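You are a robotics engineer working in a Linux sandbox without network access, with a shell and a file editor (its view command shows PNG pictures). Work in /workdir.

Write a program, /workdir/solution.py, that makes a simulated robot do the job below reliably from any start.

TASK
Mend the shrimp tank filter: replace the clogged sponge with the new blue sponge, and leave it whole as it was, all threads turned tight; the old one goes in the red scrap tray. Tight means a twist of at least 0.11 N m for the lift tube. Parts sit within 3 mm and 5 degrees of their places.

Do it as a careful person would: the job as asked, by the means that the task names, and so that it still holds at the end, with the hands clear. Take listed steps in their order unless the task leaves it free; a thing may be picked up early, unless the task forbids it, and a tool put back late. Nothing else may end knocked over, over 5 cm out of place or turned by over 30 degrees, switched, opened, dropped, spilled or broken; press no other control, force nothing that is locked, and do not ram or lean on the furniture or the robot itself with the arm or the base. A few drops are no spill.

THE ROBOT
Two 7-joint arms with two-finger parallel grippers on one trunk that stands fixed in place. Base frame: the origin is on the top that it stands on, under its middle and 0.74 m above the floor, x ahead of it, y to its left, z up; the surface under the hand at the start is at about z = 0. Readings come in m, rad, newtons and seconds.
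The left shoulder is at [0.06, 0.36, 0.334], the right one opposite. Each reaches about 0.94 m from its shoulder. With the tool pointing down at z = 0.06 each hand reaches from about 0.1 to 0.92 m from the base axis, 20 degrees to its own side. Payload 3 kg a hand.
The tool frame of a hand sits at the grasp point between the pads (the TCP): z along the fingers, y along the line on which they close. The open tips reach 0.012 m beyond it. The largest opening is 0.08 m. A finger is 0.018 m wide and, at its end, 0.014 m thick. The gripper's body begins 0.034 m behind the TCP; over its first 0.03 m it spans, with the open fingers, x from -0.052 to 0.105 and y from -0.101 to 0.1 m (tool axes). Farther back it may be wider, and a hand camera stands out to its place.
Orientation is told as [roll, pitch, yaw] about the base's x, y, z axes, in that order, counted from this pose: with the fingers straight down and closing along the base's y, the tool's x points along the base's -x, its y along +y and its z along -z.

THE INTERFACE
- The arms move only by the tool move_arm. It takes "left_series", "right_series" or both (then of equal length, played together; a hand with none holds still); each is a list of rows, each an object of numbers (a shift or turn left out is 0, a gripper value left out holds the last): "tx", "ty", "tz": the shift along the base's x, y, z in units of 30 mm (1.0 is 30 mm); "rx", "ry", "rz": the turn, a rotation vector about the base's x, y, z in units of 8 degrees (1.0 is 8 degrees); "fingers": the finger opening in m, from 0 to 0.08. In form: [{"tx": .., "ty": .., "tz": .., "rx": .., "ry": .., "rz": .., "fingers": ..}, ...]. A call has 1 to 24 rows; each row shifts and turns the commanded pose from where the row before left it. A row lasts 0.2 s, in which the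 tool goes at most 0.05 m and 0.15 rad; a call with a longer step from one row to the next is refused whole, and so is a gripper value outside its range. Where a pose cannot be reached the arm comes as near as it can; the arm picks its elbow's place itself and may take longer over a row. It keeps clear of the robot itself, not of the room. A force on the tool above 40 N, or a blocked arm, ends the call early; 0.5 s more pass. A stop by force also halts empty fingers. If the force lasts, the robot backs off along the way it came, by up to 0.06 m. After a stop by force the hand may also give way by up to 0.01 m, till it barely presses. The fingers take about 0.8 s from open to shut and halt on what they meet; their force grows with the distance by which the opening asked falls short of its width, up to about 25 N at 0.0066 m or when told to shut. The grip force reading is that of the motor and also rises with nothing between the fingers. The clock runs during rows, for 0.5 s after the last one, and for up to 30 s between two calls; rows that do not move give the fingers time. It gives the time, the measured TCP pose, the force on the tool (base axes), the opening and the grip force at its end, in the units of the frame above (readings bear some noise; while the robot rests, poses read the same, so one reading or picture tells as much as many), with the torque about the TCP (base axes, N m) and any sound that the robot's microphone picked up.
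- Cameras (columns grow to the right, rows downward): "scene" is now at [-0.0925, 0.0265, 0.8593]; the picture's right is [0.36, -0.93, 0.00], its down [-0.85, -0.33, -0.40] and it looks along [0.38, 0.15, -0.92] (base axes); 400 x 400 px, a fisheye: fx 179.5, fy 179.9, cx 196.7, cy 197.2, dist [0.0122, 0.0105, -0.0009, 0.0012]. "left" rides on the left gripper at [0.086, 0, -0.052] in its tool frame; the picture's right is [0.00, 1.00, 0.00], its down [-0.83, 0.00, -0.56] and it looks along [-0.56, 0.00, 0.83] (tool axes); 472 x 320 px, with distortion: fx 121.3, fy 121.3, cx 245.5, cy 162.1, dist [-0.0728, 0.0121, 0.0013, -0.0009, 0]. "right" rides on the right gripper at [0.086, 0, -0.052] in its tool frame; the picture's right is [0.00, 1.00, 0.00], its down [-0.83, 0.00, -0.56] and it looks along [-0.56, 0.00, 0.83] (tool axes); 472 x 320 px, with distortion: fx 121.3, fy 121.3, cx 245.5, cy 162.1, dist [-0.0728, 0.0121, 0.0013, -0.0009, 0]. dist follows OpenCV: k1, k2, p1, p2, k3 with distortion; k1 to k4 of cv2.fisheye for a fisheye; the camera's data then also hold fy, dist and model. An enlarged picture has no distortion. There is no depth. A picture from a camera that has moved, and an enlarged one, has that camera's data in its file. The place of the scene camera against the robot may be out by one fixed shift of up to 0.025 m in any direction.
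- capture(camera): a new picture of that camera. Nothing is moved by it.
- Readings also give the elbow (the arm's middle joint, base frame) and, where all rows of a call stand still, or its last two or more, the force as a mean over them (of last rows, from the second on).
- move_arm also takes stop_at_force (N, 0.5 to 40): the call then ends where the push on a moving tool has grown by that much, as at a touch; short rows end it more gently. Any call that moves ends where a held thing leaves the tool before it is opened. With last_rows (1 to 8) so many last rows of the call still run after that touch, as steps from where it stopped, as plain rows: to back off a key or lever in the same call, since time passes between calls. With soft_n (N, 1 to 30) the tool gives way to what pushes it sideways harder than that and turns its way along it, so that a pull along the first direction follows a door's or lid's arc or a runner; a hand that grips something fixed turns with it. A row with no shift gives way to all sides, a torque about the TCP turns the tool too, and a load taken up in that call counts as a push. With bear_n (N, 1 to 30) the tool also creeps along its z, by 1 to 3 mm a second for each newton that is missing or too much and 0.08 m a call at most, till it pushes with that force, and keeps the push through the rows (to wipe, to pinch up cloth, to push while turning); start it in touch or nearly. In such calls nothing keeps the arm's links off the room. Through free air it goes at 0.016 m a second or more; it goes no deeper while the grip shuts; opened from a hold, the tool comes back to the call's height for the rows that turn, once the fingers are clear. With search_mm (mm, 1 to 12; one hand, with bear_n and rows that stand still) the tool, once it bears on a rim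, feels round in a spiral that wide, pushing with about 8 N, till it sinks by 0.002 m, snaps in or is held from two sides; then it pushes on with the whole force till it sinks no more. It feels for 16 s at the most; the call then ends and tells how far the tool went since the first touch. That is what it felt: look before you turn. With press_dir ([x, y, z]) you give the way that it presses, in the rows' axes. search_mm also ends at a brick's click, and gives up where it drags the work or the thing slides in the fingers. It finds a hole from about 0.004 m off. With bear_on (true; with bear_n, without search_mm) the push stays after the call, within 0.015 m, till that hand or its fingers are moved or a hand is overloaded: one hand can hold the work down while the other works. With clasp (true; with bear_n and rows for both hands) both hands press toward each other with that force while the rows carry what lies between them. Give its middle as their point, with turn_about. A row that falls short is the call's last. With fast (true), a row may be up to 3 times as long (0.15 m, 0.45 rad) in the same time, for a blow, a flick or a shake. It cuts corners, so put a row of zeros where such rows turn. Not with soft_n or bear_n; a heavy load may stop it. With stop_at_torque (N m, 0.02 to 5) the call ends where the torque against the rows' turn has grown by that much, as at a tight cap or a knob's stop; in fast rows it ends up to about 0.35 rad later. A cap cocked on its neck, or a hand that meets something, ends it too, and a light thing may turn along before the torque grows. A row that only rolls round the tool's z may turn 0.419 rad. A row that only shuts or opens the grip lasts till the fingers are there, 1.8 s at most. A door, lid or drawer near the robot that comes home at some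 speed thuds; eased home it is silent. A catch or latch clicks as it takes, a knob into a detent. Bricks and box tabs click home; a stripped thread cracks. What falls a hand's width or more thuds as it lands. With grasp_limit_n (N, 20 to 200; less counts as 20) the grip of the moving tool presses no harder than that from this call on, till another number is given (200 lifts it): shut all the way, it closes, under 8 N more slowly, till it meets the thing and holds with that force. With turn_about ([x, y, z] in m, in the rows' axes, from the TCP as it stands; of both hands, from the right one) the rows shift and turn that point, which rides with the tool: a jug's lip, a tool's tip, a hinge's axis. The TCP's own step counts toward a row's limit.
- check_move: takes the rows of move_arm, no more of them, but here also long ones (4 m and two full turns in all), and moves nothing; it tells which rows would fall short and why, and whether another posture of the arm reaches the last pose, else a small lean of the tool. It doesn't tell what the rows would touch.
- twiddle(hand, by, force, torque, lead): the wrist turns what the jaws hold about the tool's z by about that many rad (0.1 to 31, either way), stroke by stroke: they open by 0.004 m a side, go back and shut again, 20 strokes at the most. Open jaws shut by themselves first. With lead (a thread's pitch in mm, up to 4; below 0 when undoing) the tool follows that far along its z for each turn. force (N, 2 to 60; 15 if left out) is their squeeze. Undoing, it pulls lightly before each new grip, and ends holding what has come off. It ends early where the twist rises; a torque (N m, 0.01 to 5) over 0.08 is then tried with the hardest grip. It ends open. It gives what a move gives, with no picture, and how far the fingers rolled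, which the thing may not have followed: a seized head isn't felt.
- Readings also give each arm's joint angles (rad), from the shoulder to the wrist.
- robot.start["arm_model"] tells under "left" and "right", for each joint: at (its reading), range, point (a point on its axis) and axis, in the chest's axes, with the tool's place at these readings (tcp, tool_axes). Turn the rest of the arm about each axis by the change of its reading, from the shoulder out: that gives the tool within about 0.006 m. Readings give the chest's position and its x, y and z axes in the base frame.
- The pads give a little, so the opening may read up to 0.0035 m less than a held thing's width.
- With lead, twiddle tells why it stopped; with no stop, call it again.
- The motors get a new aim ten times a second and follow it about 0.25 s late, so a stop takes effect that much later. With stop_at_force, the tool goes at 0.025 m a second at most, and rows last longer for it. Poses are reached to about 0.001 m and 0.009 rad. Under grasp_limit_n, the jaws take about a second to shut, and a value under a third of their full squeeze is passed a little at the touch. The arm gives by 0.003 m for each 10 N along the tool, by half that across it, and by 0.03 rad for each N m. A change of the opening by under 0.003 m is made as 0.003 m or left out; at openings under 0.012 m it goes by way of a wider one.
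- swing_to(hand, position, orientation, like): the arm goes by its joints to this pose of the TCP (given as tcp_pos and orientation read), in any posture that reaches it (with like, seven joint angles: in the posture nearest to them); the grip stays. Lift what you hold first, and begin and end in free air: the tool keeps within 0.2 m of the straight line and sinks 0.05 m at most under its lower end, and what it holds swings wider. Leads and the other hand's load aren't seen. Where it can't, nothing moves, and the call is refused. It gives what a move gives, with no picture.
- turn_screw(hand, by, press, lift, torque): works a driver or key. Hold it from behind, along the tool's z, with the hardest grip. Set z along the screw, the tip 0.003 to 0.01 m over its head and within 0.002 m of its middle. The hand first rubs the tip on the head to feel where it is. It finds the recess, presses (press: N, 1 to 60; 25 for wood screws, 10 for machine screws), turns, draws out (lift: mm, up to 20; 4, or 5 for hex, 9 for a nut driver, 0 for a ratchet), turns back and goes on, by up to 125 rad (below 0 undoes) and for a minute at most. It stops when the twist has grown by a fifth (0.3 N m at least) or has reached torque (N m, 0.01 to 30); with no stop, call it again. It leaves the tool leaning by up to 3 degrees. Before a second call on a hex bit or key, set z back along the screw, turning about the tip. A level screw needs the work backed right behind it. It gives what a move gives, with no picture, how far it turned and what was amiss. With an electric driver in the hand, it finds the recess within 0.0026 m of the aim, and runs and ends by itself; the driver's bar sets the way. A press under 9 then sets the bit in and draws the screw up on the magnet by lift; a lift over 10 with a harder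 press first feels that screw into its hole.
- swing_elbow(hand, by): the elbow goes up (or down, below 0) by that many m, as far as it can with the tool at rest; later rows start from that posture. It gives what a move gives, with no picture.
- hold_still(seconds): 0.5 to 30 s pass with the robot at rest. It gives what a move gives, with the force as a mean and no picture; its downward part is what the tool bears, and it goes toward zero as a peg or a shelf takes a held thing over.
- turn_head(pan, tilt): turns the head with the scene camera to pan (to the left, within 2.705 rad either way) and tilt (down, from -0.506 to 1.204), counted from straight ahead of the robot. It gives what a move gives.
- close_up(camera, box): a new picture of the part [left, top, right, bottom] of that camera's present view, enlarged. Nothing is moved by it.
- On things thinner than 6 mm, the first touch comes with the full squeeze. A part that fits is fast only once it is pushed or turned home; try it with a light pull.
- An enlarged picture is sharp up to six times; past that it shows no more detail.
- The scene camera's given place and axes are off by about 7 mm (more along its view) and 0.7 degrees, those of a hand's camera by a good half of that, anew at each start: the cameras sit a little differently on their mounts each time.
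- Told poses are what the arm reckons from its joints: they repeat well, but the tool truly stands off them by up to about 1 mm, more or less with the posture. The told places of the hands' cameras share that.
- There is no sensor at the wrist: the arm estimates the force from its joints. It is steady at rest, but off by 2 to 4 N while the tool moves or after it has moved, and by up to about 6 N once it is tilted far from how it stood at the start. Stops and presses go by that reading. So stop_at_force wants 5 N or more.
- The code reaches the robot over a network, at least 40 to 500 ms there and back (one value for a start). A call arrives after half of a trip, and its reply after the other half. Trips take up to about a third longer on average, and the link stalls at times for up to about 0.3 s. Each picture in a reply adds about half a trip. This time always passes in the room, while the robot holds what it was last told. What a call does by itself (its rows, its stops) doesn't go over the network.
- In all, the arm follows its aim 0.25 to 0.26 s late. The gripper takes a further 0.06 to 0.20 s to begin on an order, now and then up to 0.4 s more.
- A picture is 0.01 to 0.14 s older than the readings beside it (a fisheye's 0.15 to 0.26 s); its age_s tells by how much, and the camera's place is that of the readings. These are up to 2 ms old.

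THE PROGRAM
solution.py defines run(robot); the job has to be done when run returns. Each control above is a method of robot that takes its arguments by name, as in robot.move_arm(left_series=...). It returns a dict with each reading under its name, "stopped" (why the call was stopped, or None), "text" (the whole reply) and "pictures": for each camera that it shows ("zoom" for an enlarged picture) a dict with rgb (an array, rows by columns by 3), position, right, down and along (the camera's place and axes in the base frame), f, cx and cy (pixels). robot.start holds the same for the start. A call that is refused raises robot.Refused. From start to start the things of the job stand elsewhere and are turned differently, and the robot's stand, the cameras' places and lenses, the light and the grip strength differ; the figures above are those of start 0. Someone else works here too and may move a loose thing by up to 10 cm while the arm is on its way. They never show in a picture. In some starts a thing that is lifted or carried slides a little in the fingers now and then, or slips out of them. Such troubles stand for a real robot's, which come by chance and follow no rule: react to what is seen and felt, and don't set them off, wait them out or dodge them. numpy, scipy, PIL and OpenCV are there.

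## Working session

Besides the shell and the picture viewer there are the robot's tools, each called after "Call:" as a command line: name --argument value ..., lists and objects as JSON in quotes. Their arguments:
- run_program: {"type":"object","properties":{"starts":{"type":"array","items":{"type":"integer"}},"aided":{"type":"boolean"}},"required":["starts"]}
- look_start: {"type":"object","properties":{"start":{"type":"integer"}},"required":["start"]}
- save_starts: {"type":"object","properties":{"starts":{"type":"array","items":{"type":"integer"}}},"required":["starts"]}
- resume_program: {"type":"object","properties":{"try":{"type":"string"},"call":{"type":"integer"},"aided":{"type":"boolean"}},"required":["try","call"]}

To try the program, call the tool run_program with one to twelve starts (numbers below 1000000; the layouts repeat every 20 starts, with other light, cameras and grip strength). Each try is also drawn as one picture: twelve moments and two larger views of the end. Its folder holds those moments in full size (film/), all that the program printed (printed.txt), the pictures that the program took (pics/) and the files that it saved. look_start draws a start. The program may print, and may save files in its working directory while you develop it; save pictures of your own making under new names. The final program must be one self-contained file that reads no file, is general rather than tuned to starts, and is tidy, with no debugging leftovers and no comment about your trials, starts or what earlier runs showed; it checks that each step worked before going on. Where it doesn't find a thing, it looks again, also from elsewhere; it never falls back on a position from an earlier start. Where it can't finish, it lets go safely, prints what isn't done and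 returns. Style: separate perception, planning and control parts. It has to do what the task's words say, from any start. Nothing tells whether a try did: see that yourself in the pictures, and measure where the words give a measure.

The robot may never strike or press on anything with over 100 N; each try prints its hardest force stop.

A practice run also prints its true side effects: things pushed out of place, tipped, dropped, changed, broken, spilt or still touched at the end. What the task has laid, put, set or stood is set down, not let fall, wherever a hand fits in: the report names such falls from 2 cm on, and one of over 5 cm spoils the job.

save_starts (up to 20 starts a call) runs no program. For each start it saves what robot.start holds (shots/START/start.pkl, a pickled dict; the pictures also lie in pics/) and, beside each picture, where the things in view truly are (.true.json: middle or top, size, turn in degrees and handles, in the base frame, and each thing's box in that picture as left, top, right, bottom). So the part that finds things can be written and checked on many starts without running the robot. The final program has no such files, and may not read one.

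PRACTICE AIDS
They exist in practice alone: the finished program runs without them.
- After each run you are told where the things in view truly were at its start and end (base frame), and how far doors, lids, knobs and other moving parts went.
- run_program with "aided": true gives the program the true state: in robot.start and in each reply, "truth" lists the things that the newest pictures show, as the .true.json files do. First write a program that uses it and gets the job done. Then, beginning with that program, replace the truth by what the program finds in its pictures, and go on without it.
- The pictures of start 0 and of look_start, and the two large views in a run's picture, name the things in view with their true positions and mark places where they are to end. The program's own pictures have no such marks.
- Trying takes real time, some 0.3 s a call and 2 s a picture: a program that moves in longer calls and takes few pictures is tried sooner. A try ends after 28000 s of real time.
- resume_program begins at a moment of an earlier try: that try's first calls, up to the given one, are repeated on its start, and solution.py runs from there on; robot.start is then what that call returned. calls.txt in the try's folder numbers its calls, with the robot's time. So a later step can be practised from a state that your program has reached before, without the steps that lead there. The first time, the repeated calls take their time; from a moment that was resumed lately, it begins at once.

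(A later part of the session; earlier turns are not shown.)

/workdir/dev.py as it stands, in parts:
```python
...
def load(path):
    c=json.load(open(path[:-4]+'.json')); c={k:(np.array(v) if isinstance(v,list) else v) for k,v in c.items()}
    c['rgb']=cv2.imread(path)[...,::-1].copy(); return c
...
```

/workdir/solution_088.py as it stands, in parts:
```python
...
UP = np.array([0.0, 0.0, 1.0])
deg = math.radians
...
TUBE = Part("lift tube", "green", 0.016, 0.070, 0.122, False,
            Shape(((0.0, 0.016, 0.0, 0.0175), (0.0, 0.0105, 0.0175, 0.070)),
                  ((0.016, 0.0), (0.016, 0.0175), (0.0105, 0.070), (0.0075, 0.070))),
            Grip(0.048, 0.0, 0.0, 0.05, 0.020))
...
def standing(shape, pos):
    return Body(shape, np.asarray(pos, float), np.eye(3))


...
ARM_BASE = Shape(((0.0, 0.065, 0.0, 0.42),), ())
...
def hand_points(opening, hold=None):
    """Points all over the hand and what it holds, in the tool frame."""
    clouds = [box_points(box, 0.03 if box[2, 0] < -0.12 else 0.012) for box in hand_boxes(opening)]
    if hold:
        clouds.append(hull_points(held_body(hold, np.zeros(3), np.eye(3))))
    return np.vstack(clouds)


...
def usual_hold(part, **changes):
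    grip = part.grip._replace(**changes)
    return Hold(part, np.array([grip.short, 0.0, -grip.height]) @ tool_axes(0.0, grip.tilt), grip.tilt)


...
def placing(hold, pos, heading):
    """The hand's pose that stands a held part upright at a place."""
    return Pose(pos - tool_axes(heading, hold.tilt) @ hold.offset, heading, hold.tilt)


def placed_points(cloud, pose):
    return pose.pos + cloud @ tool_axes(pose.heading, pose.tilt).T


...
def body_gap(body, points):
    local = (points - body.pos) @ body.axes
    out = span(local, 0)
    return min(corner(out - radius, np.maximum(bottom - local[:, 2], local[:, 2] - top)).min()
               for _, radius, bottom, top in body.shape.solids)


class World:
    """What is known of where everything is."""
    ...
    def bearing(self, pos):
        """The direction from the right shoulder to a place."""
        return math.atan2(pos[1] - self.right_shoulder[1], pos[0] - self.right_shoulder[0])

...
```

```bash
cd /workdir && cat src/c_plan.py
```

```text
# ======================================================================================
# Planning
# ======================================================================================

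# A part in the hand: the middle of its underside in the tool frame, and the hand's tilt that stands it up.
Hold = namedtuple("Hold", "part offset tilt")

ARM_BASE = Shape(((0.0, 0.065, 0.0, 0.42),), ())
REACH = 0.86
UPRIGHT = deg(8)


def box_points(box, step):
    ticks = [np.linspace(lo, hi, math.ceil((hi - lo) / step) + 1) for lo, hi in box]
    grid = np.stack(np.meshgrid(*ticks, indexing="ij"), -1)
    skin = np.ones(grid.shape[:3], bool)
    skin[1:-1, 1:-1, 1:-1] = False
    return grid[skin]


def hand_points(opening, hold=None):
    """Points all over the hand and what it holds, in the tool frame."""
    clouds = [box_points(box, 0.03 if box[2, 0] < -0.12 else 0.012) for box in hand_boxes(opening)]
    if hold:
        clouds.append(hull_points(held_body(hold, np.zeros(3), np.eye(3))))
    return np.vstack(clouds)


def closing_points(opening):
    """Points over the hand and over the space that its fingertips sweep as they shut."""
    swept = box_points(((-0.009, 0.009), (-opening / 2, opening / 2), (0.0, 0.012)), 0.004)
    return np.vstack([hand_points(opening), swept])


def held_body(hold, tool_pos, tool_frame):
    return Body(hold.part.shape, tool_pos + tool_frame @ hold.offset, tool_frame @ tool_axes(0.0, hold.tilt).T)


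def hold_of(part, body, tool_pos, tool_frame):
    """How a body sits in the hand once the fingers have centred it."""
    if part.soft and body.axes[:, 2] @ tool_frame[:, 2] > 0:
        body = upended(part, body, part.shape)
    axis = body.axes[:, 2] @ tool_frame
    return Hold(part, (body.pos - tool_pos) @ tool_frame * [1, 0, 1], math.atan2(axis[0], -axis[2]))


def usual_hold(part, **changes):
    grip = part.grip._replace(**changes)
    return Hold(part, np.array([grip.short, 0.0, -grip.height]) @ tool_axes(0.0, grip.tilt), grip.tilt)


def holds_for(part, on_stem):
    """The ways to take an upright part that suit what is to be done with it next."""
    if part is UPTURNED and on_stem:
        return [usual_hold(part, height=0.014, short=0.005, tilt=deg(tilt)) for tilt in (88, 78)]
    if part is OLD and not on_stem:
        return [usual_hold(part, short=0.0, tilt=0.0)]
    return [usual_hold(part)]


def resting_hold(hold):
    """A hold as it counts for setting down: where the hand cannot tilt far enough, the part is rested on its edge."""
    cloud = hand_points(0.08)
    palm = cloud[cloud[:, 2] < -0.03]
    for tilt in np.linspace(hold.tilt, 0.0, 50):
        frame = tool_axes(0.0, tilt)
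        body = held_body(hold, np.zeros(3), frame)
        lowest = hull_points(body)[:, 2].min()
        if (palm @ frame[2]).min() > lowest + 0.003:
            break
    return hold if tilt == hold.tilt else Hold(hold.part, np.r_[body.pos[:2], lowest] @ frame, tilt)


def release_opening(part):
    return 0.068 if part.soft else part.grip.wide


def placing(hold, pos, heading):
    """The hand's pose that stands a held part upright at a place."""
    return Pose(pos - tool_axes(heading, hold.tilt) @ hold.offset, heading, hold.tilt)


def placed_points(cloud, pose):
    return pose.pos + cloud @ tool_axes(pose.heading, pose.tilt).T


def between(a, b, u):
    return Pose(a.pos + u * (b.pos - a.pos), a.heading + u * (b.heading - a.heading), a.tilt + u * (b.tilt - a.tilt))


def raised(pose, height):
    return pose._replace(pos=pose.pos + height * UP)


def turn_between(a, b):
    return math.hypot(a.heading - b.heading, a.tilt - b.tilt)


def corner(a, b):
    """The distance from a block, given the distances beyond two of its faces."""
    return np.hypot(np.maximum(a, 0), np.maximum(b, 0)) + np.minimum(np.maximum(a, b), 0)


def body_gap(body, points):
    local = (points - body.pos) @ body.axes
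    out = span(local, 0)
    return min(corner(out - radius, np.maximum(bottom - local[:, 2], local[:, 2] - top)).min()
               for _, radius, bottom, top in body.shape.solids)


class World:
    """What is known of where everything is."""

    def __init__(self, start):
        self.left_shoulder, self.right_shoulder = (
            np.add(start["chest position"], start["arm_model"][side]["point"][0]) for side in ("left", "right"))
        self.table = Table()
        self.mapped = False
        self.filter = None
        self.filter_moved = True
        self.tray = None
        self.stack = [OLD, WHITE, PLATE, TUBE]
        self.loose = {}
        self.cramped = []
        self.blocked = []
        self.hold = None
        self.laid_in_tray = False
        self.tube_rise = 0.0
        self.tight = False

    def filter_bodies(self, pos=None):
        pos = self.filter if pos is None else pos
        return [standing(FOOT, pos)] + [standing(part.shape, pos + UP * (part.seat + self.tube_rise * (part is TUBE)))
                                        for part in self.stack]

    def bodies(self, without=()):
        """The filter and the loose parts."""
        fitted = [] if self.filter is None or FOOT in without else self.filter_bodies()
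        return fitted + [body for part, body in self.loose.items() if part not in without]

    def draw_map(self):
        covered = [(self.filter, 0.07), (self.tray.pos, 0.085)] + [(body.pos, 0.04) for body in self.loose.values()]
        self.table.settle(self.bodies(), covered)
        self.table.raise_borders(self.filter)
        self.mapped = True

    def places(self):
        """Where the loose things are, by their names."""
        places = {part.name: middle(part, body) for part, body in self.loose.items()}
        return places if self.tray is None else {"tray": self.tray.pos, **places}

    def missing(self):
        """The parts whose place is not known."""
        known = [part.name for part in (*self.stack, *self.loose, *(self.hold or [])[:1])]
        return [part for part in (OLD, *REBUILT) if part.name not in known]

    def fits_next(self, part):
        """Whether the stack reaches just up to a part's seat."""
        return math.isclose(part.seat, NEW.seat + sum(below.height for below in self.stack))

    def in_tray(self, pos):
        return self.tray is not None and beyond_rim(self.tray, pos) < -0.015

    def floor_under(self, pos, part):
        """Where a part would rest under a place: on the table, in the tray or on top of another part."""
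        tops = [hull_points(body)[:, 2].max() for other, body in self.loose.items()
                if other is not part and span(middle(other, body), pos) < 0.02]
        return np.r_[pos[:2], max([TRAY_FLOOR * self.in_tray(pos), *tops])]

    def scrapped(self):
        return self.laid_in_tray and OLD in self.loose and self.in_tray(middle(OLD, self.loose[OLD]))

    def next_to_take(self):
        loose = [part for part in self.loose if part is not OLD]
        astray = [part for part, body in self.loose.items() if self.on_stem(body.pos)]
        astray += [part for part in loose if self.in_tray(middle(part, self.loose[part]))]
        if astray:
            return astray[0]
        if not self.scrapped():
            return self.stack[-1] if OLD in self.stack else OLD
        return next(filter(self.fits_next, loose), None)

    def neighbours(self, part):
        """The loose parts that lie close to one, the nearest first."""
        centre = middle(part, self.loose[part])
        gaps = {other: span(middle(other, body), centre) for other, body in self.loose.items()
                if other is not part and not (other is OLD and self.scrapped())}
        return sorted((other for other in gaps if gaps[other] < 0.13), key=gaps.get)

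    def body_of(self, part):
        return self.loose.get(part) or standing(part.shape, self.filter + UP * part.seat)

    def forget(self, part):
        self.loose.pop(part, None)
        if part in self.stack:
            self.stack.remove(part)
        if part is OLD:
            self.laid_in_tray = False

    def on_stem(self, pos):
        return span(pos, self.filter) < 0.012

    def bearing(self, pos):
        """The direction from the right shoulder to a place."""
        return math.atan2(pos[1] - self.right_shoulder[1], pos[0] - self.right_shoulder[0])

    def clearance(self, points, without=()):
        """The least distance of points from things."""
        bodies = self.bodies(without) + [standing(ARM_BASE, self.left_shoulder * [1, 1, 0])]
        gaps = [body_gap(body, points) for body in bodies]
        if self.tray is not None:
            out = beyond_rim(self.tray, points)
            gaps.append(corner(np.maximum(out, -0.005 - out), points[:, 2] - TRAY_RIM).min())
        if self.mapped:
            gaps.append(self.table.border_gap(points))
        return min(gaps)


def gap_along(world, poses, cloud, without=(), enough=-1.0):
    """The least clearance on the way through poses; it gives up once that falls under enough."""
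    gap = 1.0
    for a, b in zip(poses, poses[1:]):
        steps = 1 + int(max(np.linalg.norm(b.pos - a.pos) / 0.015, turn_between(a, b) / 0.12))
        for u in np.linspace(0, 1, steps + 1):
            gap = min(gap, world.clearance(placed_points(cloud, between(a, b, u)), without))
            if gap < enough:
                return gap
    return gap


def clear_routes(world, start, goal, cloud):
    """Routes that rise, cross and come down again without touching anything, the lowest first."""
    wanted = min(0.02, *(world.clearance(placed_points(cloud, p)) - 0.002 for p in (start, goal)))
    low, high = sorted((start.pos[2], goal.pos[2]))
    low = min(high, max(low, 0.12 if abs(start.tilt - goal.tilt) > deg(50) else 0.06))
    for z in [*np.arange(low, high, 0.03), *np.arange(high, max(high, 0.33) + 0.03, 0.03)]:
        a, b = (raised(p, max(0, z - p.pos[2])) for p in (start, goal))
        aside = between(a, b, 0.5).pos
        outward = (aside - world.left_shoulder) * [1, 1, 0]
        aside = aside + outward * max(0, 0.26 / np.linalg.norm(outward) - 1)
        detour = [a._replace(pos=aside), b._replace(pos=aside)]
        for turn in ([], [b._replace(pos=a.pos)], [a._replace(pos=b.pos)], detour):
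            route = [start, a, *turn, b, goal]
            if gap_along(world, route, cloud, enough=wanted) >= wanted:
                yield [q for p, q in zip(route, route[1:]) if np.linalg.norm(p.pos - q.pos) + turn_between(p, q) > 1e-6]


def headings(world, pos, tilt):
    """Headings that the wrist may manage at a place, each with how awkward it is."""
    turns, easiest = (range(40, 321, 10), 75) if abs(tilt) > deg(20) else (range(80, 351, 10), 95)
    return [(world.bearing(pos) + deg(turn), 4e-5 * abs(turn - easiest)) for turn in turns]


def both_ways(world, pos, azimuth):
    """The two headings along an azimuth, counted within the wrist's range at a place."""
    least = world.bearing(pos) + deg(20)
    return [least + (heading - least) % (2 * math.pi) for heading in (azimuth, azimuth + math.pi)]


def rank_poses(world, options, cloud, rise, without=(), least=0.003):
    """Sorts (pose, awkwardness) options by the room that the hand has on its way down; those found blocked go last."""
    ranked = []
    for pose, cost in options:
        gap = gap_along(world, [pose, raised(pose, rise)], cloud, without, least)
        blocks = sum(span(pose.pos, bad.pos) < 0.02 and turn_between(pose, bad) < deg(25) for bad in world.blocked)
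        if gap >= least:
            ranked.append((cost - min(gap, 0.022) + 0.03 * blocks, pose))
    return [pose for _, pose in sorted(ranked, key=lambda entry: entry[0])]


def varied(poses):
    """The first few of the ranked poses, and after them only such as differ widely from those before."""
    chosen = poses[:6]
    for pose in poses[6:]:
        if all(turn_between(pose, other) > deg(18) for other in chosen):
            chosen.append(pose)
    return chosen[:20]


def upright_options(world, hold, pos):
    return [(placing(hold, pos, heading), cost) for heading, cost in headings(world, pos, hold.tilt)]


def awkward_options(body, ways, opening):
    """Grips round a body, for each (point, heading, awkwardness), at each tilt that clears the body and the table."""
    cloud, options = hand_points(opening), []
    for point, heading, cost in ways:
        for tilt in map(deg, (-38, -33, -27, -20, -10, 0, 15, 30, 45, 52)):
            points = placed_points(cloud, Pose(point, heading, tilt))
            lift = max(0.0, 0.003 - points[:, 2].min())
            if lift < 0.007 and body_gap(body, points + lift * UP) > 0.002:
                options.append((Pose(point + lift * UP, heading, tilt), cost + 0.3 * lift + 0.003 * abs(tilt)))
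    return options


def stand_up_options(world, part, body):
    """Grips for a part that has fallen over or is hemmed in, from which it can be stood up elsewhere."""
    cloud, options = hand_points(part.grip.wide), []
    ends = [body, upended(part, body, part.shape)] if part.soft and lean_of(body) > deg(60) else [body]
    for end in ends:
        ways = headings(world, end.pos, 0.0)
        if lean_of(end) > UPRIGHT:
            ways = [(heading, 0.0) for heading in both_ways(world, end.pos, math.atan2(end.axes[1, 2], end.axes[0, 2]))]
        point = end.pos + end.axes[:, 2] * (part.grip.height + (0.004 if part.soft else 0.0))
        for pose, cost in awkward_options(end, [(point, *way) for way in ways], part.grip.wide):
            hold = hold_of(part, end, pose.pos, tool_axes(pose.heading, pose.tilt))
            lowest = placed_points(cloud, placing(hold, np.zeros(3), 0.0))[:, 2].min()
            if deg(-45) < hold.tilt < deg(80) and lowest > 0.004:
                options.append((pose, cost + 0.008 * max(0.0, -hold.tilt)))
    return options


def dragging_options(world, part, body):
    """Grips that need only bring a part away from where it lies: the jaws will turn it as they shut."""
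    toward = math.atan2(body.axes[1, 2], body.axes[0, 2])
    askew = [(heading, cost, abs(math.sin(heading - toward)) * math.sin(lean_of(body)))
             for heading, cost in headings(world, body.pos, math.pi / 4)]
    ways = [(heading, cost + 0.01 * skew) for heading, cost, skew in askew if part is not TUBE or skew < 0.8]
    if part is TUBE:
        ways += [(heading, 0.02) for heading in both_ways(world, body.pos, toward + math.pi / 2)]
    centre = middle(part, body)
    grips = [(centre + aside * level(heading), heading, cost + abs(aside)) for heading, cost in ways
             for aside in (0.0, -0.006, 0.006)]
    if hull_points(body)[:, 2].max() > TRAY_RIM + 0.008:
        grips += [(np.r_[centre[:2], TRAY_RIM + 0.016], heading, cost + 0.025) for heading, cost in ways]
    return awkward_options(body, grips, 0.08)


def fit_for_stem(world, hold):
    """Whether a part, held as it is, can be taken right down the stem."""
    part = hold.part
    pose = placing(hold, world.filter + UP * part.seat, 0.0)
    height, off_axis = pose.pos[2] - part.seat, span(pose.pos, world.filter)
    if not part.soft:
        return abs(hold.tilt) < deg(10) and off_axis < 0.005 and -0.008 < height - part.grip.height < 0.012
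    gap = body_gap(standing(FOOT, world.filter), placed_points(hand_points(SLIDING_GRIP), pose))
    return gap > 0.001 and off_axis < 0.009 and 0.015 < height < part.height + 0.001


def on_shoulder(world, heading):
    """The pose that rests the held sponge on the stem's shoulder, off the axis so that it cannot slide down."""
    return placing(world.hold, world.filter + 0.003 * level(heading) + UP * (SHOULDER - 0.0005), heading)


def free_spots(world, part):
    """Places on the bare table to lay a part aside, near the filter but with room for the hand."""
    spots = world.table.cells[::3]
    reach = span(spots, world.right_shoulder)
    margins = [world.table.room_at(spots) - 0.11, reach - 0.36, 0.72 - reach, span(spots, world.left_shoulder) - 0.24,
               span(spots, 0) - 0.23, span(spots, world.filter) - 0.16,
               span(spots, world.tray.pos) - (0.16 if part is TUBE else 0.14)]
    margins += [span(spots, body.pos) - (0.15 if TUBE in (part, other) else 0.125)
                for other, body in world.loose.items()]
    margins += [span(spots, place) - 0.08 for place in world.cramped]
    cost = span(spots, world.filter) - 20 * np.minimum(np.min(margins, axis=0), 0)
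    for _ in range(4):
        spot = spots[cost.argmin()]
        yield spot
        cost = cost + 10 * (span(spots, spot) < 0.06)


def tray_options(world, hold):
    """Poses that set the held sponge on the tray's floor, or a little short of it if the rim is in the way."""
    along, across = level(world.tray.azimuth), level(world.tray.azimuth + math.pi / 2)
    options = []
    for a in (-0.02, 0.0, 0.02):
        for b in (-0.012, 0.0, 0.012):
            for short in (0.0, 0.005):
                pos = world.tray.pos + a * along + b * across + UP * (TRAY_FLOOR + short)
                options += [(pose, cost + 0.05 * math.hypot(a, b) + 1.5 * short)
                            for pose, cost in upright_options(world, hold, pos)[1::2]]
    return options
```

```bash
cd /workdir && ls runs/088_start156 && cat runs/088_start156/printed.txt && tail -n 70 runs/088_start156/calls.txt | cut -c1-220
```

```text
calls.txt
film
film.png
pics
printed.txt
solution.py
Setback: there is no way to the stem for the lift tube.
Setback: there is no way to the stem for the lift tube.
Setback: there is no way to the stem for the lift tube.
Setback: there is no way to the stem for the lift tube.
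Setback: there is no way to the stem for the lift tube.
Setback: there is no way to the stem for the lift tube.
Setback: there is no way to the stem for the lift tube.
Setback: there is no way to the stem for the lift tube.
Setback: there is no way to the stem for the lift tube.
Not done: the lift tube is not in its place; the lift tube is not tightened over the new sponge.
416 423.9 s move_arm
417 424.7 s move_arm
418 424.7 s capture
419 424.8 s close_up
420 426.0 s move_arm
421 428.6 s move_arm
422 429.3 s move_arm
423 429.4 s close_up
424 430.9 s move_arm
425 430.9 s check_move
426 432.1 s move_arm
427 432.1 s close_up
428 432.9 s move_arm
429 433.0 s close_up
430 433.6 s check_move
431 434.0 s check_move
432 436.4 s move_arm
433 440.5 s move_arm
434 441.5 s move_arm
435 441.5 s close_up
436 441.8 s capture
437 441.9 s close_up
438 442.0 s check_move
439 442.8 s move_arm
440 442.9 s close_up
441 443.9 s move_arm
442 448.0 s move_arm
443 448.8 s move_arm
444 450.9 s move_arm
445 452.1 s move_arm
446 452.1 s check_move
447 453.8 s move_arm
448 453.9 s close_up
449 454.2 s check_move
450 455.2 s move_arm
451 458.7 s move_arm
452 460.5 s move_arm
453 461.4 s move_arm
454 461.5 s capture
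455 461.6 s close_up
456 462.4 s move_arm
457 464.9 s move_arm
458 465.7 s move_arm
459 465.7 s close_up
460 466.9 s move_arm
461 467.0 s check_move
462 468.1 s move_arm
463 468.2 s close_up
464 469.0 s move_arm
465 469.1 s close_up
466 469.2 s close_up
467 469.3 s close_up
468 469.4 s close_up
469 469.5 s close_up
470 469.8 s close_up
471 469.9 s close_up
472 470.0 s close_up
473 470.1 s close_up
474 470.2 s close_up
475 470.4 s check_move
476 472.6 s move_arm
477 472.6 s capture
478 472.8 s close_up
479 473.6 s move_arm
480 475.2 s move_arm
481 477.4 s move_arm
482 478.5 s move_arm
483 478.6 s check_move
484 480.5 s move_arm
485 480.6 s close_up
```

View /workdir/runs/088_start156/film.png

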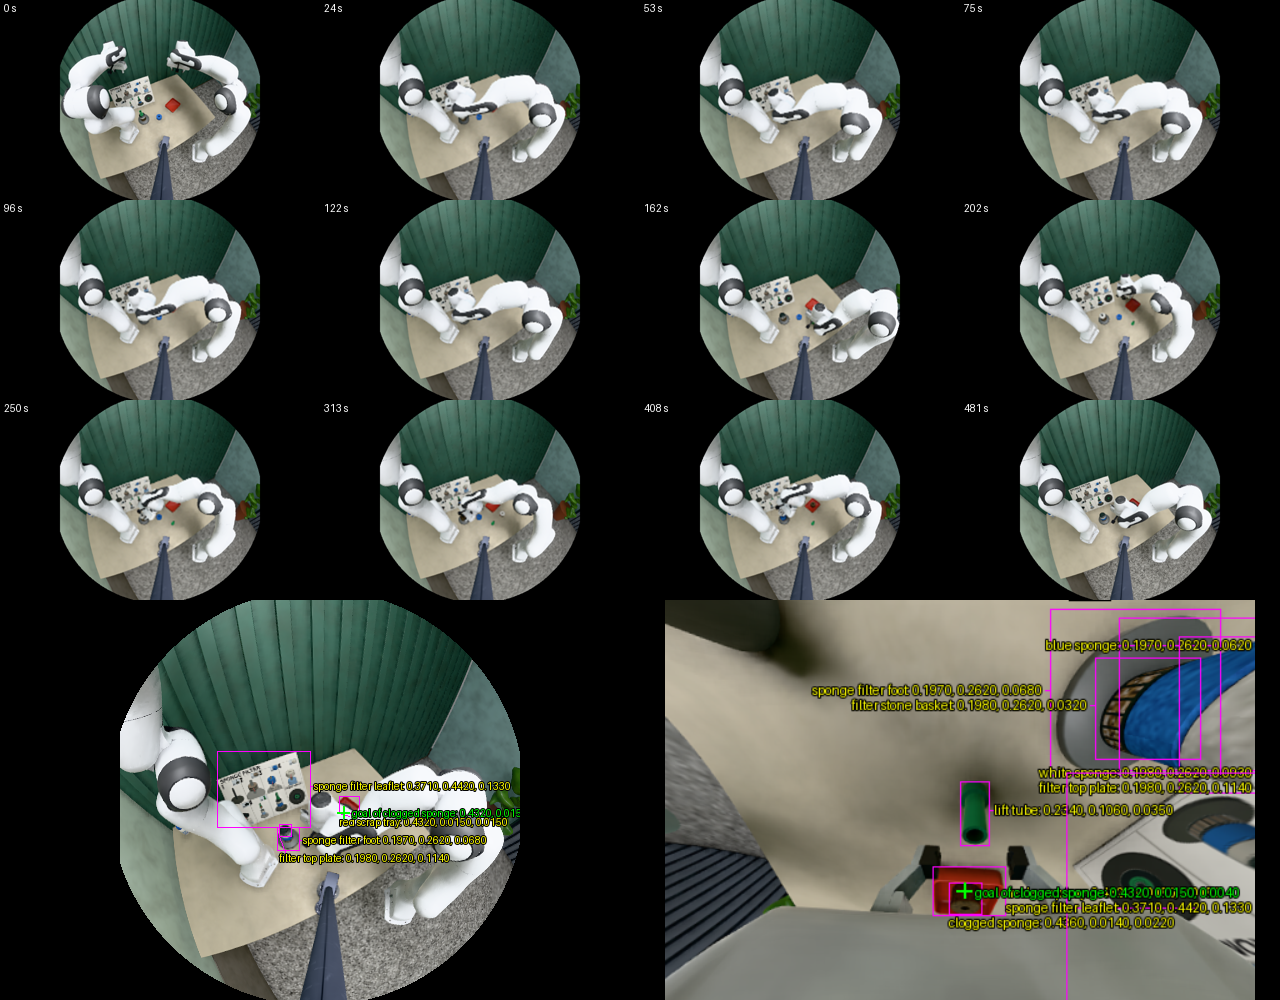

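```bash
cd /workdir && cat src/z_dev.py resume.py build.py src/x_rig.py src/x_test.py src/x_after.py src/x_check.py
```

```text
# ---------------- development wrapper (never part of the final file) ----------------
import pickle, traceback, time
np.set_printoptions(precision=1, suppress=True, linewidth=200)
TN = {TUBE: 'lift tube', PLATE: 'filter top plate', WHITE: 'white sponge', OLD: 'clogged sponge', NEW: 'blue sponge', UPTURNED: 'filter top plate'}
class Spy:
    def __init__(s, robot):
        s.r = robot; s.start = robot.start; s.Refused = robot.Refused; s.truth = {}; s.clock = 0; s.log = []; s.lines = []; s.job = None; s.n = 0; s.tag = []; s.brief = []; s.states = {}
        s.note(robot.start)
    def note(s, r):
        for x in r.get('truth') or []: s.truth[x['name']] = x
        s.clock = r.get('clock', s.clock)
    def say(s, *a): s.lines.append('%4d %6.1f %s%s' % (s.n, s.clock, ' ' * len(s.tag), ' '.join(map(str, a))))
    def __getattr__(s, name):
        def call(**kw):
            s.n += 1; r = getattr(s.r, name)(**kw); s.note(r)
            if name == 'hold_still' and kw['seconds'] == 0.8 or name == 'move_arm' and (kw.get('right_series') or [{}])[0].get('fingers', 0) == SLIDING_GRIP: s.say('JAW', kw.get('right_series'), r['right_opening'], r['right_finger_force'], 'stopped' if r.get('stopped') else '')
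            elif r.get('stopped'): s.say('STOP', name, {k: v for k, v in kw.items() if 'series' not in k}, r['stopped'][:70], r['right_tcp_pos'], r['right_force'])
            for key, c in (r.get('pictures') or {}).items():
                j = s.job; a = j.arms; w = j.world
                s.log.append(dict(tag='/'.join(s.tag), n=s.n, pic={k: v for k, v in c.items() if k != 'rgb'}, jpg=cv2.imencode('.png', c['rgb'])[1], truth=dict(s.truth), fresh=[x['name'] for x in r.get('truth') or []],
                                  pos=a.pos, axes=a.frame, opening=a.opening, held=w.hold and pn(w.hold.part), stack=[pn(p) for p in w.stack], loose={pn(p): (b.pos, b.axes) for p, b in w.loose.items()}, mount=j.eye.mount, filter=w.filter, rise=w.tube_rise))
            return r
        return call
    def t(s, name):
        x = s.truth.get(name); return x and np.array(x['centre'])
    def tb(s, name):
        x = s.truth.get(name); return '' if not x else '[%s y%d t%d]' % (x['centre'], x['yaw'], x['tilt'])
def mm(v): return np.round(np.asarray(v) * 1000, 1)
def pn(p): return 'upturned' if p is UPTURNED else p.name
PARTS = {pn(p): p for p in TN}
def snapshot(job):
    w = job.world; t = w.table; start = {k: v for k, v in job.robot.start.items() if k not in ('truth', 'text')}
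    pic = dict(start['pictures']['right']); pic['rgb'] = np.zeros_like(pic['rgb']); start['pictures'] = {'right': pic}
    import zlib
    return zlib.compress(pickle.dumps(dict(start=start, w={k: getattr(w, k) for k in 'mapped filter filter_moved tube_rise tight laid_in_tray'.split()}, tray=w.tray and tuple(w.tray), stack=[pn(p) for p in w.stack],
        loose={pn(p): (b.pos, b.axes) for p, b in w.loose.items()}, hold=w.hold and (pn(w.hold.part), w.hold.offset, w.hold.tilt), bare=t.bare, room=np.round(t.room * 1000).astype('i2'),
        j={k: getattr(job, k) for k in 'calibrated twists cocked checked'.split()}, mount=job.eye.mount, aim=tuple(job.arms.aim), frame=job.arms.aim_frame, limit=job.arms.limit)))
def restore(spy):
    import zlib, base64
    now = spy.start; STATE_N, s = min([(n, pickle.loads(zlib.decompress(base64.b64decode(x)))) for n, x in STATE], key=lambda x: np.linalg.norm(x[1]['aim'][0] - now['right_tcp_pos'])); spy.start = s['start']; job = Job(spy); w = job.world; t = w.table
    vars(w).update(s['w']); vars(job).update(s['j']); w.tray = s['tray'] and Tray(*s['tray']); w.stack = [PARTS[n] for n in s['stack']]
    w.loose = {PARTS[n]: Body(PARTS[n].shape, *v) for n, v in s['loose'].items()}; w.hold = s['hold'] and Hold(PARTS[s['hold'][0]], *s['hold'][1:])
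    t.bare, t.room = s['bare'], s['room'] / 1000; t.patch = t.cells[(t.bare & (t.room > 0.02)).ravel()][::7]; t.raise_borders(w.filter)
    job.eye.mount = s['mount']; a = job.arms; a.aim, a.aim_frame, a.limit = Pose(*s['aim']), s['frame'], s['limit']; spy.n = STATE_N
    a.reading = spy.hold_still(seconds=0.5)
    return job
def watch(spy, job):
    w, a = job.world, job.arms
    def err(part, body):
        t = spy.t(TN[part]); return '' if t is None else 'err %s tilt %.0f/%d' % (mm(middle(part, body) - t), math.degrees(lean_of(body)), spy.truth[TN[part]]['tilt'])
    def ferr():
        t = spy.t('sponge filter foot'); return '' if t is None or w.filter is None else 'ferr %s y%d' % (mm((w.filter - t)[:2]), spy.truth['sponge filter foot']['yaw'])
    def rel(p): return p and 'rel %d tilt %d at %s' % (round(math.degrees(p.heading - w.bearing(p.pos))), round(math.degrees(p.tilt)), mm(p.pos))
    def hold():
        h = w.hold
        return h and '%s d%s tilt %.1f op %.4f f%.1f %s' % (h.part.name, mm((h.offset - usual_hold(h.part).offset) @ tool_axes(0, h.part.grip.tilt).T), math.degrees(h.tilt), a.opening, a.squeeze, err(h.part, job.held()[0]))
    after = dict(lead_down=lambda r, *x: '%s op %.4f f%.1f z %.4f' % (spy.tb(TN[w.hold.part]), a.opening, a.squeeze, a.pos[2]), screw_on=lambda r, *x: r, check_hold=lambda r, *x: hold(), match_filter=lambda r, *x: 'score %.2f' % r[1].score, check_filter=lambda r, *x: ferr(),
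                 match_part=lambda r, p, *x: '%s score %.2f %s' % (pn(r[0]), r[1].score, err(r[0], r[1].body)), match_on_stem=lambda r, v, p, *x: '%s score %.2f z %.4f %s' % (pn(p), r.score, r.body.pos[2], err(p, r.body)),
                 approach=lambda r, *x: rel(r), twist=lambda r, *x: '%s slid %.1f head %d z %.4f F %.1f T %s' % (r[0], 1000 * r[1], math.degrees(a.aim.heading), a.pos[2], a.reading['right_force'][2], a.reading['right_wrist_torque'][2]),
                 measure_tube=lambda r, *x: 'rise %.4f %s' % (w.tube_rise, spy.tb('lift tube')), tube_comes_off=lambda r, *x: r, feel_down=lambda r, *x: mm(r),
                 calibrate=lambda r: '%s %s %s range %s' % (mm(job.eye.mount[:3]), np.round(np.degrees(job.eye.mount[3:]), 2).tolist(), ferr(), np.degrees(np.array(job.twists[1:]) - w.bearing(w.filter))),
                 survey=lambda r: '%s tray %s far %d' % (ferr(), None if spy.t('red scrap tray') is None else mm((w.tray.pos - spy.t('red scrap tray'))[:2]), len(job.far_views)))
    for name in list(after) + 'search draw_off drag_clear turn_over unscrew tighten take park scrap mount inspect back_off give_up review spot_on_stem spot_part'.split():
        def wrapped(*x, name=name, f=getattr(job, name), **k):
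            top = not spy.tag
            if top: spy.states[spy.n] = snapshot(job)
            if top: spy.say('==', name, *[pn(p) for p in x], pn(w.hold.part) if w.hold else '')
            if name == 'drag_clear': spy.say('== drag_clear')
            spy.tag.append(name)
            try: r = f(*x, **k)
            except BaseException as e:
                if top: spy.say('!!', repr(e)[:200]); spy.brief.append('%s@%d:%s' % (name, spy.n, str(e)[:60]))
                raise
            finally: spy.tag.pop()
            if name in after: spy.say(name, after[name](r, *x))
            return r
        setattr(job, name, wrapped)
    g = globals(); fh = g['fit_held']
    def fit_held2(*x, **k):
        m = fh(*x, **k); spy.say('fit_held', '%.2f' % m.score, 'lean %.1f' % math.degrees(lean_of(m.body)), k or ''); return m
    g['fit_held'] = fit_held2
def run(robot):
    spy = Spy(robot); g = globals(); job = spy.job = restore(spy) if 'STATE' in g else Job(spy); watch(spy, job); g['print'] = lambda *x: spy.say('PRINT', *x)
    try:
        if 'PREPARE' in g: spy.tag.append('x'); PREPARE(spy, job); spy.tag.pop()
        job.do()
    except Exception:
        spy.say(traceback.format_exc()); spy.brief.append('CRASH ' + traceback.format_exc()[-300:])
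    finally:
        del g['print']
        open('trace.txt', 'w').write('\n'.join(spy.lines) + '\n'); pickle.dump(spy.log, open('log.pkl', 'wb')); pickle.dump(spy.states, open('states.pkl', 'wb'))
        cv2.imwrite('map.png', np.clip(128 + job.world.table.room * 800, 0, 255).astype('u1')[::-1, ::-1])
        print('undone', job.undone(), '|', ' | '.join(b[:45] for b in spy.brief[:10]))
"""python3 resume.py RUN:CALL [RUN:CALL...] [extra src...]: dev build that restores the job's state of RUN at CALL (nearest by TCP)"""
import sys, pickle, base64, subprocess
subprocess.run(['python3', 'build.py', 'z_dev'] + [a for a in sys.argv[1:] if ':' not in a])
st = [(int(n), base64.b64encode(pickle.load(open('runs/%s/states.pkl' % r, 'rb'))[int(n)]).decode()) for r, n in (a.split(':') for a in sys.argv[1:] if ':' in a)]
open('solution.py', 'a').write('\nSTATE = %r\n' % st)
import sys
parts=['a_head','b1_fit','b2_find','c_plan','d_arm','e_look','f_job']+sys.argv[1:]
open('/workdir/solution.py','w').write(''.join(open('/workdir/src/%s.py'%p).read() for p in parts))


class Rig:
    def __init__(self, robot):
        self.robot = robot
        self.job = Job.__new__(Job)
        self.job.arms = Arms(robot)
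        self.job.world = type('W', (), dict(hold=None, bearing=lambda w, p: math.atan2(p[1] + 0.36, p[0] - 0.06)))()
        self.a = a = self.job.arms
        a.reading = robot.hold_still(seconds=0.5); a.limit = 0
        foot, tube = self.truth()
        self.c = c = np.array(foot['centre']) * [1, 1, 0]
        self.job.world.filter = c
        self.job.world.tube_rise = 0.001
        self.bearing = math.atan2(c[1] + 0.36, c[0] - 0.06)
        a.sync(self.bearing + math.pi)
        a.fingers(0.05, 40)
        for rel in (200, 170, 140, 240, 120):
            self.h = h = self.bearing + deg(rel)
            above, at = Pose(c + UP * 0.26, h, 0.0), Pose(c + UP * 0.17, h, 0.0)
            if a.can_reach([above, at, at._replace(heading=h - deg(70))]):
                break
        a.line(above); a.sync(); a.line(above)
        for _ in range(4):
            stop = a.line(at, speed=0.05, stop_at_force=10); a.sync()
            if not stop:
                break
        a.line(at)
        if a.miss(at)[0] > 0.004:
            raise RuntimeError('VOID')

    def truth(self):
        t = {x['name']: x for x in self.robot.capture(camera='right')['truth']}
        return t['sponge filter foot'], t['lift tube']

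    def state(self):
        f, t = self.truth()
        return np.array([f['yaw'], t['yaw'] - f['yaw'], 1000 * t['centre'][2]])

    def since(self, s):
        n = self.state(); d = n - s
        d[:2] = (d[:2] + 180) % 360 - 180
        return n, 'foot %+.0f thread %+.0f' % tuple(d[:2])

    def regrip(self, limit):
        a = self.a
        a.fingers(0.04, a.limit); a.sync()
        self.c = self.job.world.filter = np.array(self.truth()[0]['centre']) * [1, 1, 0]
        at = Pose(self.c + UP * 0.17, self.h, 0.0)
        a.line(at._replace(heading=a.aim.heading)); a.line(at, spin=1.5); a.sync(); a.line(at)
        a.fingers(0.0, limit)


def twist_test(robot):
    r = Rig(robot); a = r.a
    a.fingers(0.0, 50)
    if not 0.015 < a.opening < 0.024:
        print('VOID', a.opening)
        return
    s = r.state(); out = ['grip %.0f phase %.0f' % (a.squeeze, (s[1] + 180) % 360 - 180)]
    base = a.aim
    a.line(base._replace(heading=base.heading - deg(10)), spin=0.4)
    s, text = r.since(s); out.append('free -10: ' + text)
    pos = base.pos - SEAT_PRESS * (UP + SPREAD * level(r.bearing))
    a.line(a.aim._replace(pos=pos), speed=0.02)
    for k in range(2):
        a.line(Pose(pos, a.aim.heading - deg(20), 0.0), spin=0.4)
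        s, text = r.since(s); out.append('pressed -20: ' + text + (' CRACK' if 'crack' in a.reading['text'] else ''))
    print('TEST', ' | '.join(out))
    return r


dev_run = run
def run(robot):
    dev_run(robot)
    twist_test(robot)


def run(robot):
    twist_test(robot)
```

Call:
save_starts --starts '[156]'

```text
shots/156: start.pkl, pics/000_scene.true.json, pics/000_right.true.json, pics/000_left.true.json
```

```bash
cd /workdir && ls runs/088_start156/pics | head -n 12; ls runs/088_start156/pics | wc -l; ls runs/088_start156/pics | tail -n 30; cat src/b2_find.py
```

```text
000_left.json
000_left.png
000_right.json
000_right.png
000_scene.json
000_scene.png
006_right.json
006_right.png
007_zoom.json
007_zoom.png
008_zoom.json
008_zoom.png
214
504_zoom.json
504_zoom.png
508_zoom.json
508_zoom.png
510_zoom.json
510_zoom.png
511_zoom.json
511_zoom.png
512_zoom.json
512_zoom.png
513_zoom.json
513_zoom.png
514_zoom.json
514_zoom.png
515_zoom.json
515_zoom.png
516_zoom.json
516_zoom.png
517_zoom.json
517_zoom.png
518_zoom.json
518_zoom.png
519_zoom.json
519_zoom.png
522_right.json
522_right.png
523_zoom.json
523_zoom.png
531_zoom.json
531_zoom.png


# Tests on the redness, blueness and lightness of a place, each as a logarithm against the bare table's.
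COLOURS = {
    "bare": lambda r, b, light: (abs(r) < 0.05) & (abs(b) < 0.06),
    "red": lambda r, b, light: r > 0.55,
    "blue": lambda r, b, light: (r < -0.35) & (b > 0.65),
    "green": lambda r, b, light: (r < -0.5) & (b < 0.55) & (light > -1.8),
    "brown": lambda r, b, light: (r > 0.03) & (r < 0.45) & (b < -0.25),
    "white": lambda r, b, light: (abs(r) < 0.15) & (b > 0.06) & (b < 0.35) & (light > -0.3),
    "grey": lambda r, b, light: (abs(r) < 0.25) & (b > 0.06) & (b < 0.4) & (light < -0.2),
    "dark": lambda r, b, light: (r < 0.1) & (b < 0.75) & ((light < -0.75) | ((b > 0.06) & (light < -0.35))),
}


def tints(view, points):
    red, green, blue = np.log(sample(view.image, view.project(points)) + 4).T
    return np.column_stack([red - green, blue - (red + green) / 2, (red + green + blue) / 3])


class Table:
    """A map of the table top, drawn from wide views by the table's own colour."""

    CELL = 0.005
    SLOPE, TALLEST = 2.0, 0.28

    def __init__(self):
        x, y = np.meshgrid(np.arange(-0.1, 0.95, self.CELL), np.arange(-0.6, 0.75, self.CELL), indexing="ij")
        self.cells = np.column_stack([x.ravel(), y.ravel(), np.zeros(x.size)])
        self.bare = np.zeros(x.shape, bool)
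        self.layers = []
        self.room = np.zeros(x.shape)
        self.storeys = None
        self.patch = self.cells[span(self.cells, [0.33, -0.05, 0.0]) < 0.25][::7]

    def coloured(self, view, colour, points):
        """Which of the points a wide view shows in that colour."""
        patch = self.patch[view.shows(self.patch)]
        if len(patch) < 30:
            return np.zeros(len(points), bool)
        seen = view.shows(points)
        if seen.any():
            seen[seen] = COLOURS[colour](*(tints(view, points[seen]) - np.median(tints(view, patch), axis=0)).T)
        return seen

    def layer(self, view, colour, height):
        return self.coloured(view, colour, self.cells + UP * height).reshape(self.bare.shape)

    def add(self, view):
        self.layers.append((view, self.layer(view, "bare", 0.0)))
        self.bare |= self.layers[-1][1]

    def settle(self, bodies, covered):
        """Works out the free top by a vote of the views. The (place, radius) pairs in covered belong to it."""
        votes = sum(np.where(bare, 1, -1) * view.shows(self.cells, bodies).reshape(bare.shape)
                    for view, bare in self.layers)
        top = self.bare & (votes >= 0)
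        for pos, radius in covered:
            top |= (span(self.cells, pos) < radius).reshape(top.shape)
        labels, count = ndimage.label(ndimage.binary_opening(top, iterations=2))
        if not count:
            raise Setback("the table is not seen")
        top = ndimage.binary_fill_holes(labels == np.bincount(labels[labels > 0]).argmax())
        self.room = self.depth_in(top)
        self.patch = self.cells[(self.bare & (self.room > 0.02)).ravel()][::7]

    def depth_in(self, area):
        return (ndimage.distance_transform_edt(area) - ndimage.distance_transform_edt(~area)) * self.CELL

    def raise_borders(self, place):
        """Takes what borders the free top to lean back from a place, as a propped leaflet does, with upright sides."""
        facing = (self.room > 0) & (self.room < 1.5 * self.CELL)
        sights = place + np.linspace(0, 1, 200)[:, None, None] * (self.cells[facing.ravel()] - place)
        facing[facing] = (self.room_at(sights.reshape(-1, 3)).reshape(200, -1) > -1.5 * self.CELL).all(0)
        heights = self.SLOPE * self.CELL * ndimage.distance_transform_edt(~facing) * (self.room < 0)
        levels = np.arange(0.001, self.TALLEST, self.SLOPE * self.CELL)
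        self.storeys = np.array([self.depth_in(heights < z) for z in levels])

    def index(self, points):
        index = np.round((points[:, :2] - self.cells[0, :2]) / self.CELL).astype(int)
        return tuple(np.clip(index, 0, np.array(self.room.shape) - 1).T)

    def room_at(self, points):
        """How far inside the free top the points lie, as seen from above."""
        return self.room[self.index(points)]

    def border_gap(self, points):
        """The least distance of points from what borders the free top."""
        storey = np.clip(np.round(points[:, 2] / (self.SLOPE * self.CELL)).astype(int), 0, len(self.storeys) - 1)
        sideways = self.storeys[(storey, *self.index(points))] * math.sin(math.atan(self.SLOPE))
        return np.maximum(sideways, points[:, 2] - self.TALLEST).min()

    def spots(self, view, colour, radius, height, known=()):
        """Where things of that colour and size seem to stand among the known bodies, the likeliest first."""
        layer = self.layer(view, colour, height)
        layer[layer] = view.shows(self.cells[layer.ravel()], known)
        blobs = ndimage.gaussian_filter(layer.astype(float), 0.6 * radius / self.CELL)
        around = ndimage.gaussian_filter(self.bare.astype(float), (0.03 + radius) / self.CELL)
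        on_table = (around > 0.25) & (self.room > -0.01)
        peaks = np.flatnonzero((blobs == ndimage.maximum_filter(blobs, 9)) & (blobs > 0.15) & on_table)
        return self.cells[peaks[np.argsort(-(blobs * around).ravel()[peaks])]]

    def shows_tray(self, view, points):
        return self.coloured(view, "red", points + UP * TRAY_RIM) & self.coloured(view, "red", points + UP * TRAY_FLOOR)

    def belies(self, view, tray, bodies):
        """Whether a view shows red outside the tray's place, or bare table inside it."""
        points = tray.pos + shift_grid(0.12, 0.005, level(tray.azimuth), level(tray.azimuth + math.pi / 2))
        points = points[view.shows(points + UP * TRAY_FLOOR, bodies)]
        out = beyond_rim(tray, points)
        red, bare = self.shows_tray(view, points), self.coloured(view, "bare", points + UP * TRAY_FLOOR)
        return (red & (out > 0.006)).sum() + (bare & (out < -0.006)).sum() > 5

    def find_tray(self, view):
        """The tray's middle and the azimuth of its long side, or None."""
        for spot in self.spots(view, "red", 0.05, TRAY_RIM / 2)[:2]:
            points = spot + shift_grid(0.12, 0.002, level(0), level(math.pi / 2))
            red = self.shows_tray(view, points)
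            red = ndimage.binary_opening(red.reshape(math.isqrt(len(red)), -1), iterations=1).ravel()
            if red.sum() > 1000:
                middle, sides, angle = cv2.minAreaRect(points[red, :2].astype(np.float32) * 1000)
                if np.abs(np.sort(sides)[::-1] / 2000 - TRAY_HALF).max() < 0.008:
                    return Tray(np.r_[middle, 0.0] / 1000, deg(angle if sides[0] > sides[1] else angle + 90))
        return None
```

```bash
cd /workdir && cat > t_156.py <<'EOF'
import pickle, json, numpy as np, math
from solution_088 import *
st = pickle.load(open('shots/156/start.pkl','rb'))
for x in json.load(open('shots/156/pics/000_scene.true.json')):
    if 'foot' in x['name'] or 'leaflet' in x['name']: print(x)
w = World(st); print(w.left_shoulder, w.right_shoulder)
base = standing(ARM_BASE, w.left_shoulder*[1,1,0])
f0 = [np.array(x['centre'])*[1,1,0] for x in json.load(open('shots/156/pics/000_scene.true.json')) if 'foot' in x['name']][0]
for f in (f0, np.array([0.1975,0.262,0])):
    print(f)
    print([(r, round(1000*body_gap(base, placed_points(hand_points(0.05), placing(usual_hold(TUBE), f+UP*TUBE.seat, w.bearing(f)+deg(r)))),1)) for r in range(95,346,5)])
import glob
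for n in sorted(glob.glob('runs/088_start156/pics/*_zoom.json'))[:40]:
    j = json.load(open(n)); r = np.array(j['right']); h = math.atan2(r[0], -r[1])
    print(n[-13:], np.round(j['position'],3), round(math.degrees((h - w.bearing(f0))%(2*math.pi))))
EOF
python3 t_156.py
```

```text
Traceback (most recent call last):
  File "/workdir/t_156.py", line 5, in <module>
    if 'foot' in x['name'] or 'leaflet' in x['name']: print(x)
                 ~^^^^^^^^
TypeError: string indices must be integers, not 'str'
```

```bash
cd /workdir && head -c 600 shots/156/pics/000_scene.true.json; echo; sed -i "s/json.load(open('shots\/156\/pics\/000_scene.true.json'))/json.load(open('shots\/156\/pics\/000_scene.true.json'))['things']/g" t_156.py && python3 t_156.py
```

```text
{"time_s": 0.0, "things": [{"name": "sponge filter foot", "centre": [0.196, 0.266, 0.068], "size": [0.116, 0.116, 0.136], "yaw": -75.0, "tilt": 0, "foot_top_z": [0.0, 0.136], "box": [156, 228, 179, 250]}, {"name": "filter stone basket", "centre": [0.196, 0.266, 0.032], "size": [0.056, 0.056, 0.024], "yaw": -75.0, "tilt": 0, "foot_top_z": [0.02, 0.044]}, {"name": "blue sponge", "centre": [0.258, 0.12, 0.018], "size": [0.056, 0.056, 0.036], "yaw": 140.0, "tilt": 0, "foot_top_z": [0.0, 0.036], "box": [193, 228, 204, 241]}, {"name": "white sponge", "centre": [0.196, 0.266, 0.093], "size": [0.056, 
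{'name': 'sponge filter foot', 'centre': [0.196, 0.266, 0.068], 'size': [0.116, 0.116, 0.136], 'yaw': -75.0, 'tilt': 0, 'foot_top_z': [0.0, 0.136], 'box': [156, 228, 179, 250]}
{'name': 'sponge filter leaflet', 'centre': [0.371, 0.442, 0.133], 'size': [0.42, 0.193, 0.265], 'yaw': -50.0, 'tilt': 0, 'foot_top_z': [0.0, 0.265], 'box': [97, 151, 190, 219]}
[0.0601 0.36   0.334 ] [ 0.0601 -0.36    0.334 ]
[0.196 0.266 0.   ]
[(95, np.float64(1.5)), (100, np.float64(8.7)), (105, np.float64(16.8)), (110, np.float64(14.0)), (115, np.float64(8.0)), (120, np.float64(3.4)), (125, np.float64(0.4)), (130, np.float64(-1.3)), (135, np.float64(-5.2)), (140, np.float64(-7.0)), (145, np.float64(-6.4)), (150, np.float64(-4.2)), (155, np.float64(-2.9)), (160, np.float64(-2.9)), (165, np.float64(-4.1)), (170, np.float64(-6.4)), (175, np.float64(-7.0)), (180, np.float64(-5.3)), (185, np.float64(-1.5)), (190, np.float64(0.3)), (195, np.float64(3.3)), (200, np.float64(7.9)), (205, np.float64(13.8)), (210, np.float64(16.8)), (215, np.float64(19.4)), (220, np.float64(23.0)), (225, np.float64(27.6)), (230, np.float64(33.0)), (235, np.float64(36.5)), (240, np.float64(39.1)), (245, np.float64(40.3)), (250, np.float64(40.3)), (255, np.float64(39.2)), (260, np.float64(36.5)), (265, np.float64(33.2)), (270, np.float64(27.8)), (275, np.float64(23.2)), (280, np.float64(19.5)), (285, np.float64(16.9)), (290, np.float64(14.0)), (295, np.float64(8.0)), (300, np.float64(3.4)), (305, np.float64(0.4)), (310, np.float64(-1.3)), (315, np.float64(-5.2)), (320, np.float64(-7.0)), (325, np.float64(-6.4)), (330, np.float64(-4.2)), (335, np.float64(-2.9)), (340, np.float64(-2.9)), (345, np.float64(-4.1))]
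[0.1975 0.262  0.    ]
[(95, np.float64(5.5)), (100, np.float64(12.6)), (105, np.float64(20.2)), (110, np.float64(16.3)), (115, np.float64(10.7)), (120, np.float64(6.3)), (125, np.float64(3.6)), (130, np.float64(1.4)), (135, np.float64(-2.1)), (140, np.float64(-3.5)), (145, np.float64(-2.7)), (150, np.float64(-0.5)), (155, np.float64(0.7)), (160, np.float64(0.5)), (165, np.float64(-0.8)), (170, np.float64(-3.1)), (175, np.float64(-3.4)), (180, np.float64(-1.5)), (185, np.float64(2.4)), (190, np.float64(4.0)), (195, np.float64(7.2)), (200, np.float64(11.8)), (205, np.float64(17.7)), (210, np.float64(20.6)), (215, np.float64(23.2)), (220, np.float64(26.9)), (225, np.float64(31.6)), (230, np.float64(37.0)), (235, np.float64(40.2)), (240, np.float64(42.9)), (245, np.float64(43.8)), (250, np.float64(43.9)), (255, np.float64(42.3)), (260, np.float64(39.7)), (265, np.float64(35.8)), (270, np.float64(30.5)), (275, np.float64(26.0)), (280, np.float64(22.5)), (285, np.float64(20.2)), (290, np.float64(16.3)), (295, np.float64(10.7)), (300, np.float64(6.3)), (305, np.float64(3.6)), (310, np.float64(1.4)), (315, np.float64(-2.1)), (320, np.float64(-3.5)), (325, np.float64(-2.7)), (330, np.float64(-0.5)), (335, np.float64(0.7)), (340, np.float64(0.5)), (345, np.float64(-0.8))]
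007_zoom.json [0.351 0.168 0.431] 57
008_zoom.json [0.351 0.168 0.431] 57
009_zoom.json [0.351 0.168 0.431] 57
014_zoom.json [0.311 0.039 0.432] 147
018_zoom.json [0.192 0.05  0.431] 147
048_zoom.json [0.282 0.303 0.276] 309
052_zoom.json [0.279 0.217 0.276] 249
057_zoom.json [0.202 0.178 0.277] 189
061_zoom.json [0.193 0.18  0.277] 189
066_zoom.json [0.193 0.18  0.222] 189
077_zoom.json [0.193 0.18  0.222] 189
089_zoom.json [0.193 0.179 0.222] 189
104_zoom.json [0.193 0.179 0.224] 189
120_zoom.json [0.192 0.179 0.226] 189
132_zoom.json [0.192 0.179 0.226] 189
145_zoom.json [0.192 0.178 0.227] 189
156_zoom.json [0.192 0.177 0.228] 189
166_zoom.json [0.191 0.177 0.229] 189
178_zoom.json [0.192 0.177 0.23 ] 189
188_zoom.json [0.272 0.302 0.243] 309
190_zoom.json [0.272 0.302 0.245] 309
196_zoom.json [0.152 0.01  0.13 ] 75
204_zoom.json [0.154 0.009 0.15 ] 75
210_zoom.json [0.236 0.188 0.224] 220
219_zoom.json [0.237 0.186 0.215] 219
220_zoom.json [0.237 0.186 0.216] 219
227_zoom.json [0.438 0.18  0.098] 70
236_zoom.json [0.438 0.181 0.119] 70
243_zoom.json [0.179 0.276 0.261] 70
284_zoom.json [0.18  0.274 0.246] 70
290_zoom.json [0.18  0.273 0.261] 70
291_zoom.json [0.18  0.273 0.261] 70
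298_zoom.json [ 0.354 -0.088  0.146] 33
306_zoom.json [ 0.352 -0.087  0.163] 33
312_zoom.json [0.179 0.275 0.262] 70
349_zoom.json [0.179 0.274 0.248] 70
356_zoom.json [0.178 0.275 0.266] 70
357_zoom.json [0.178 0.275 0.266] 70
363_zoom.json [0.415 0.024 0.169] 77
370_zoom.json [0.415 0.024 0.178] 77
```

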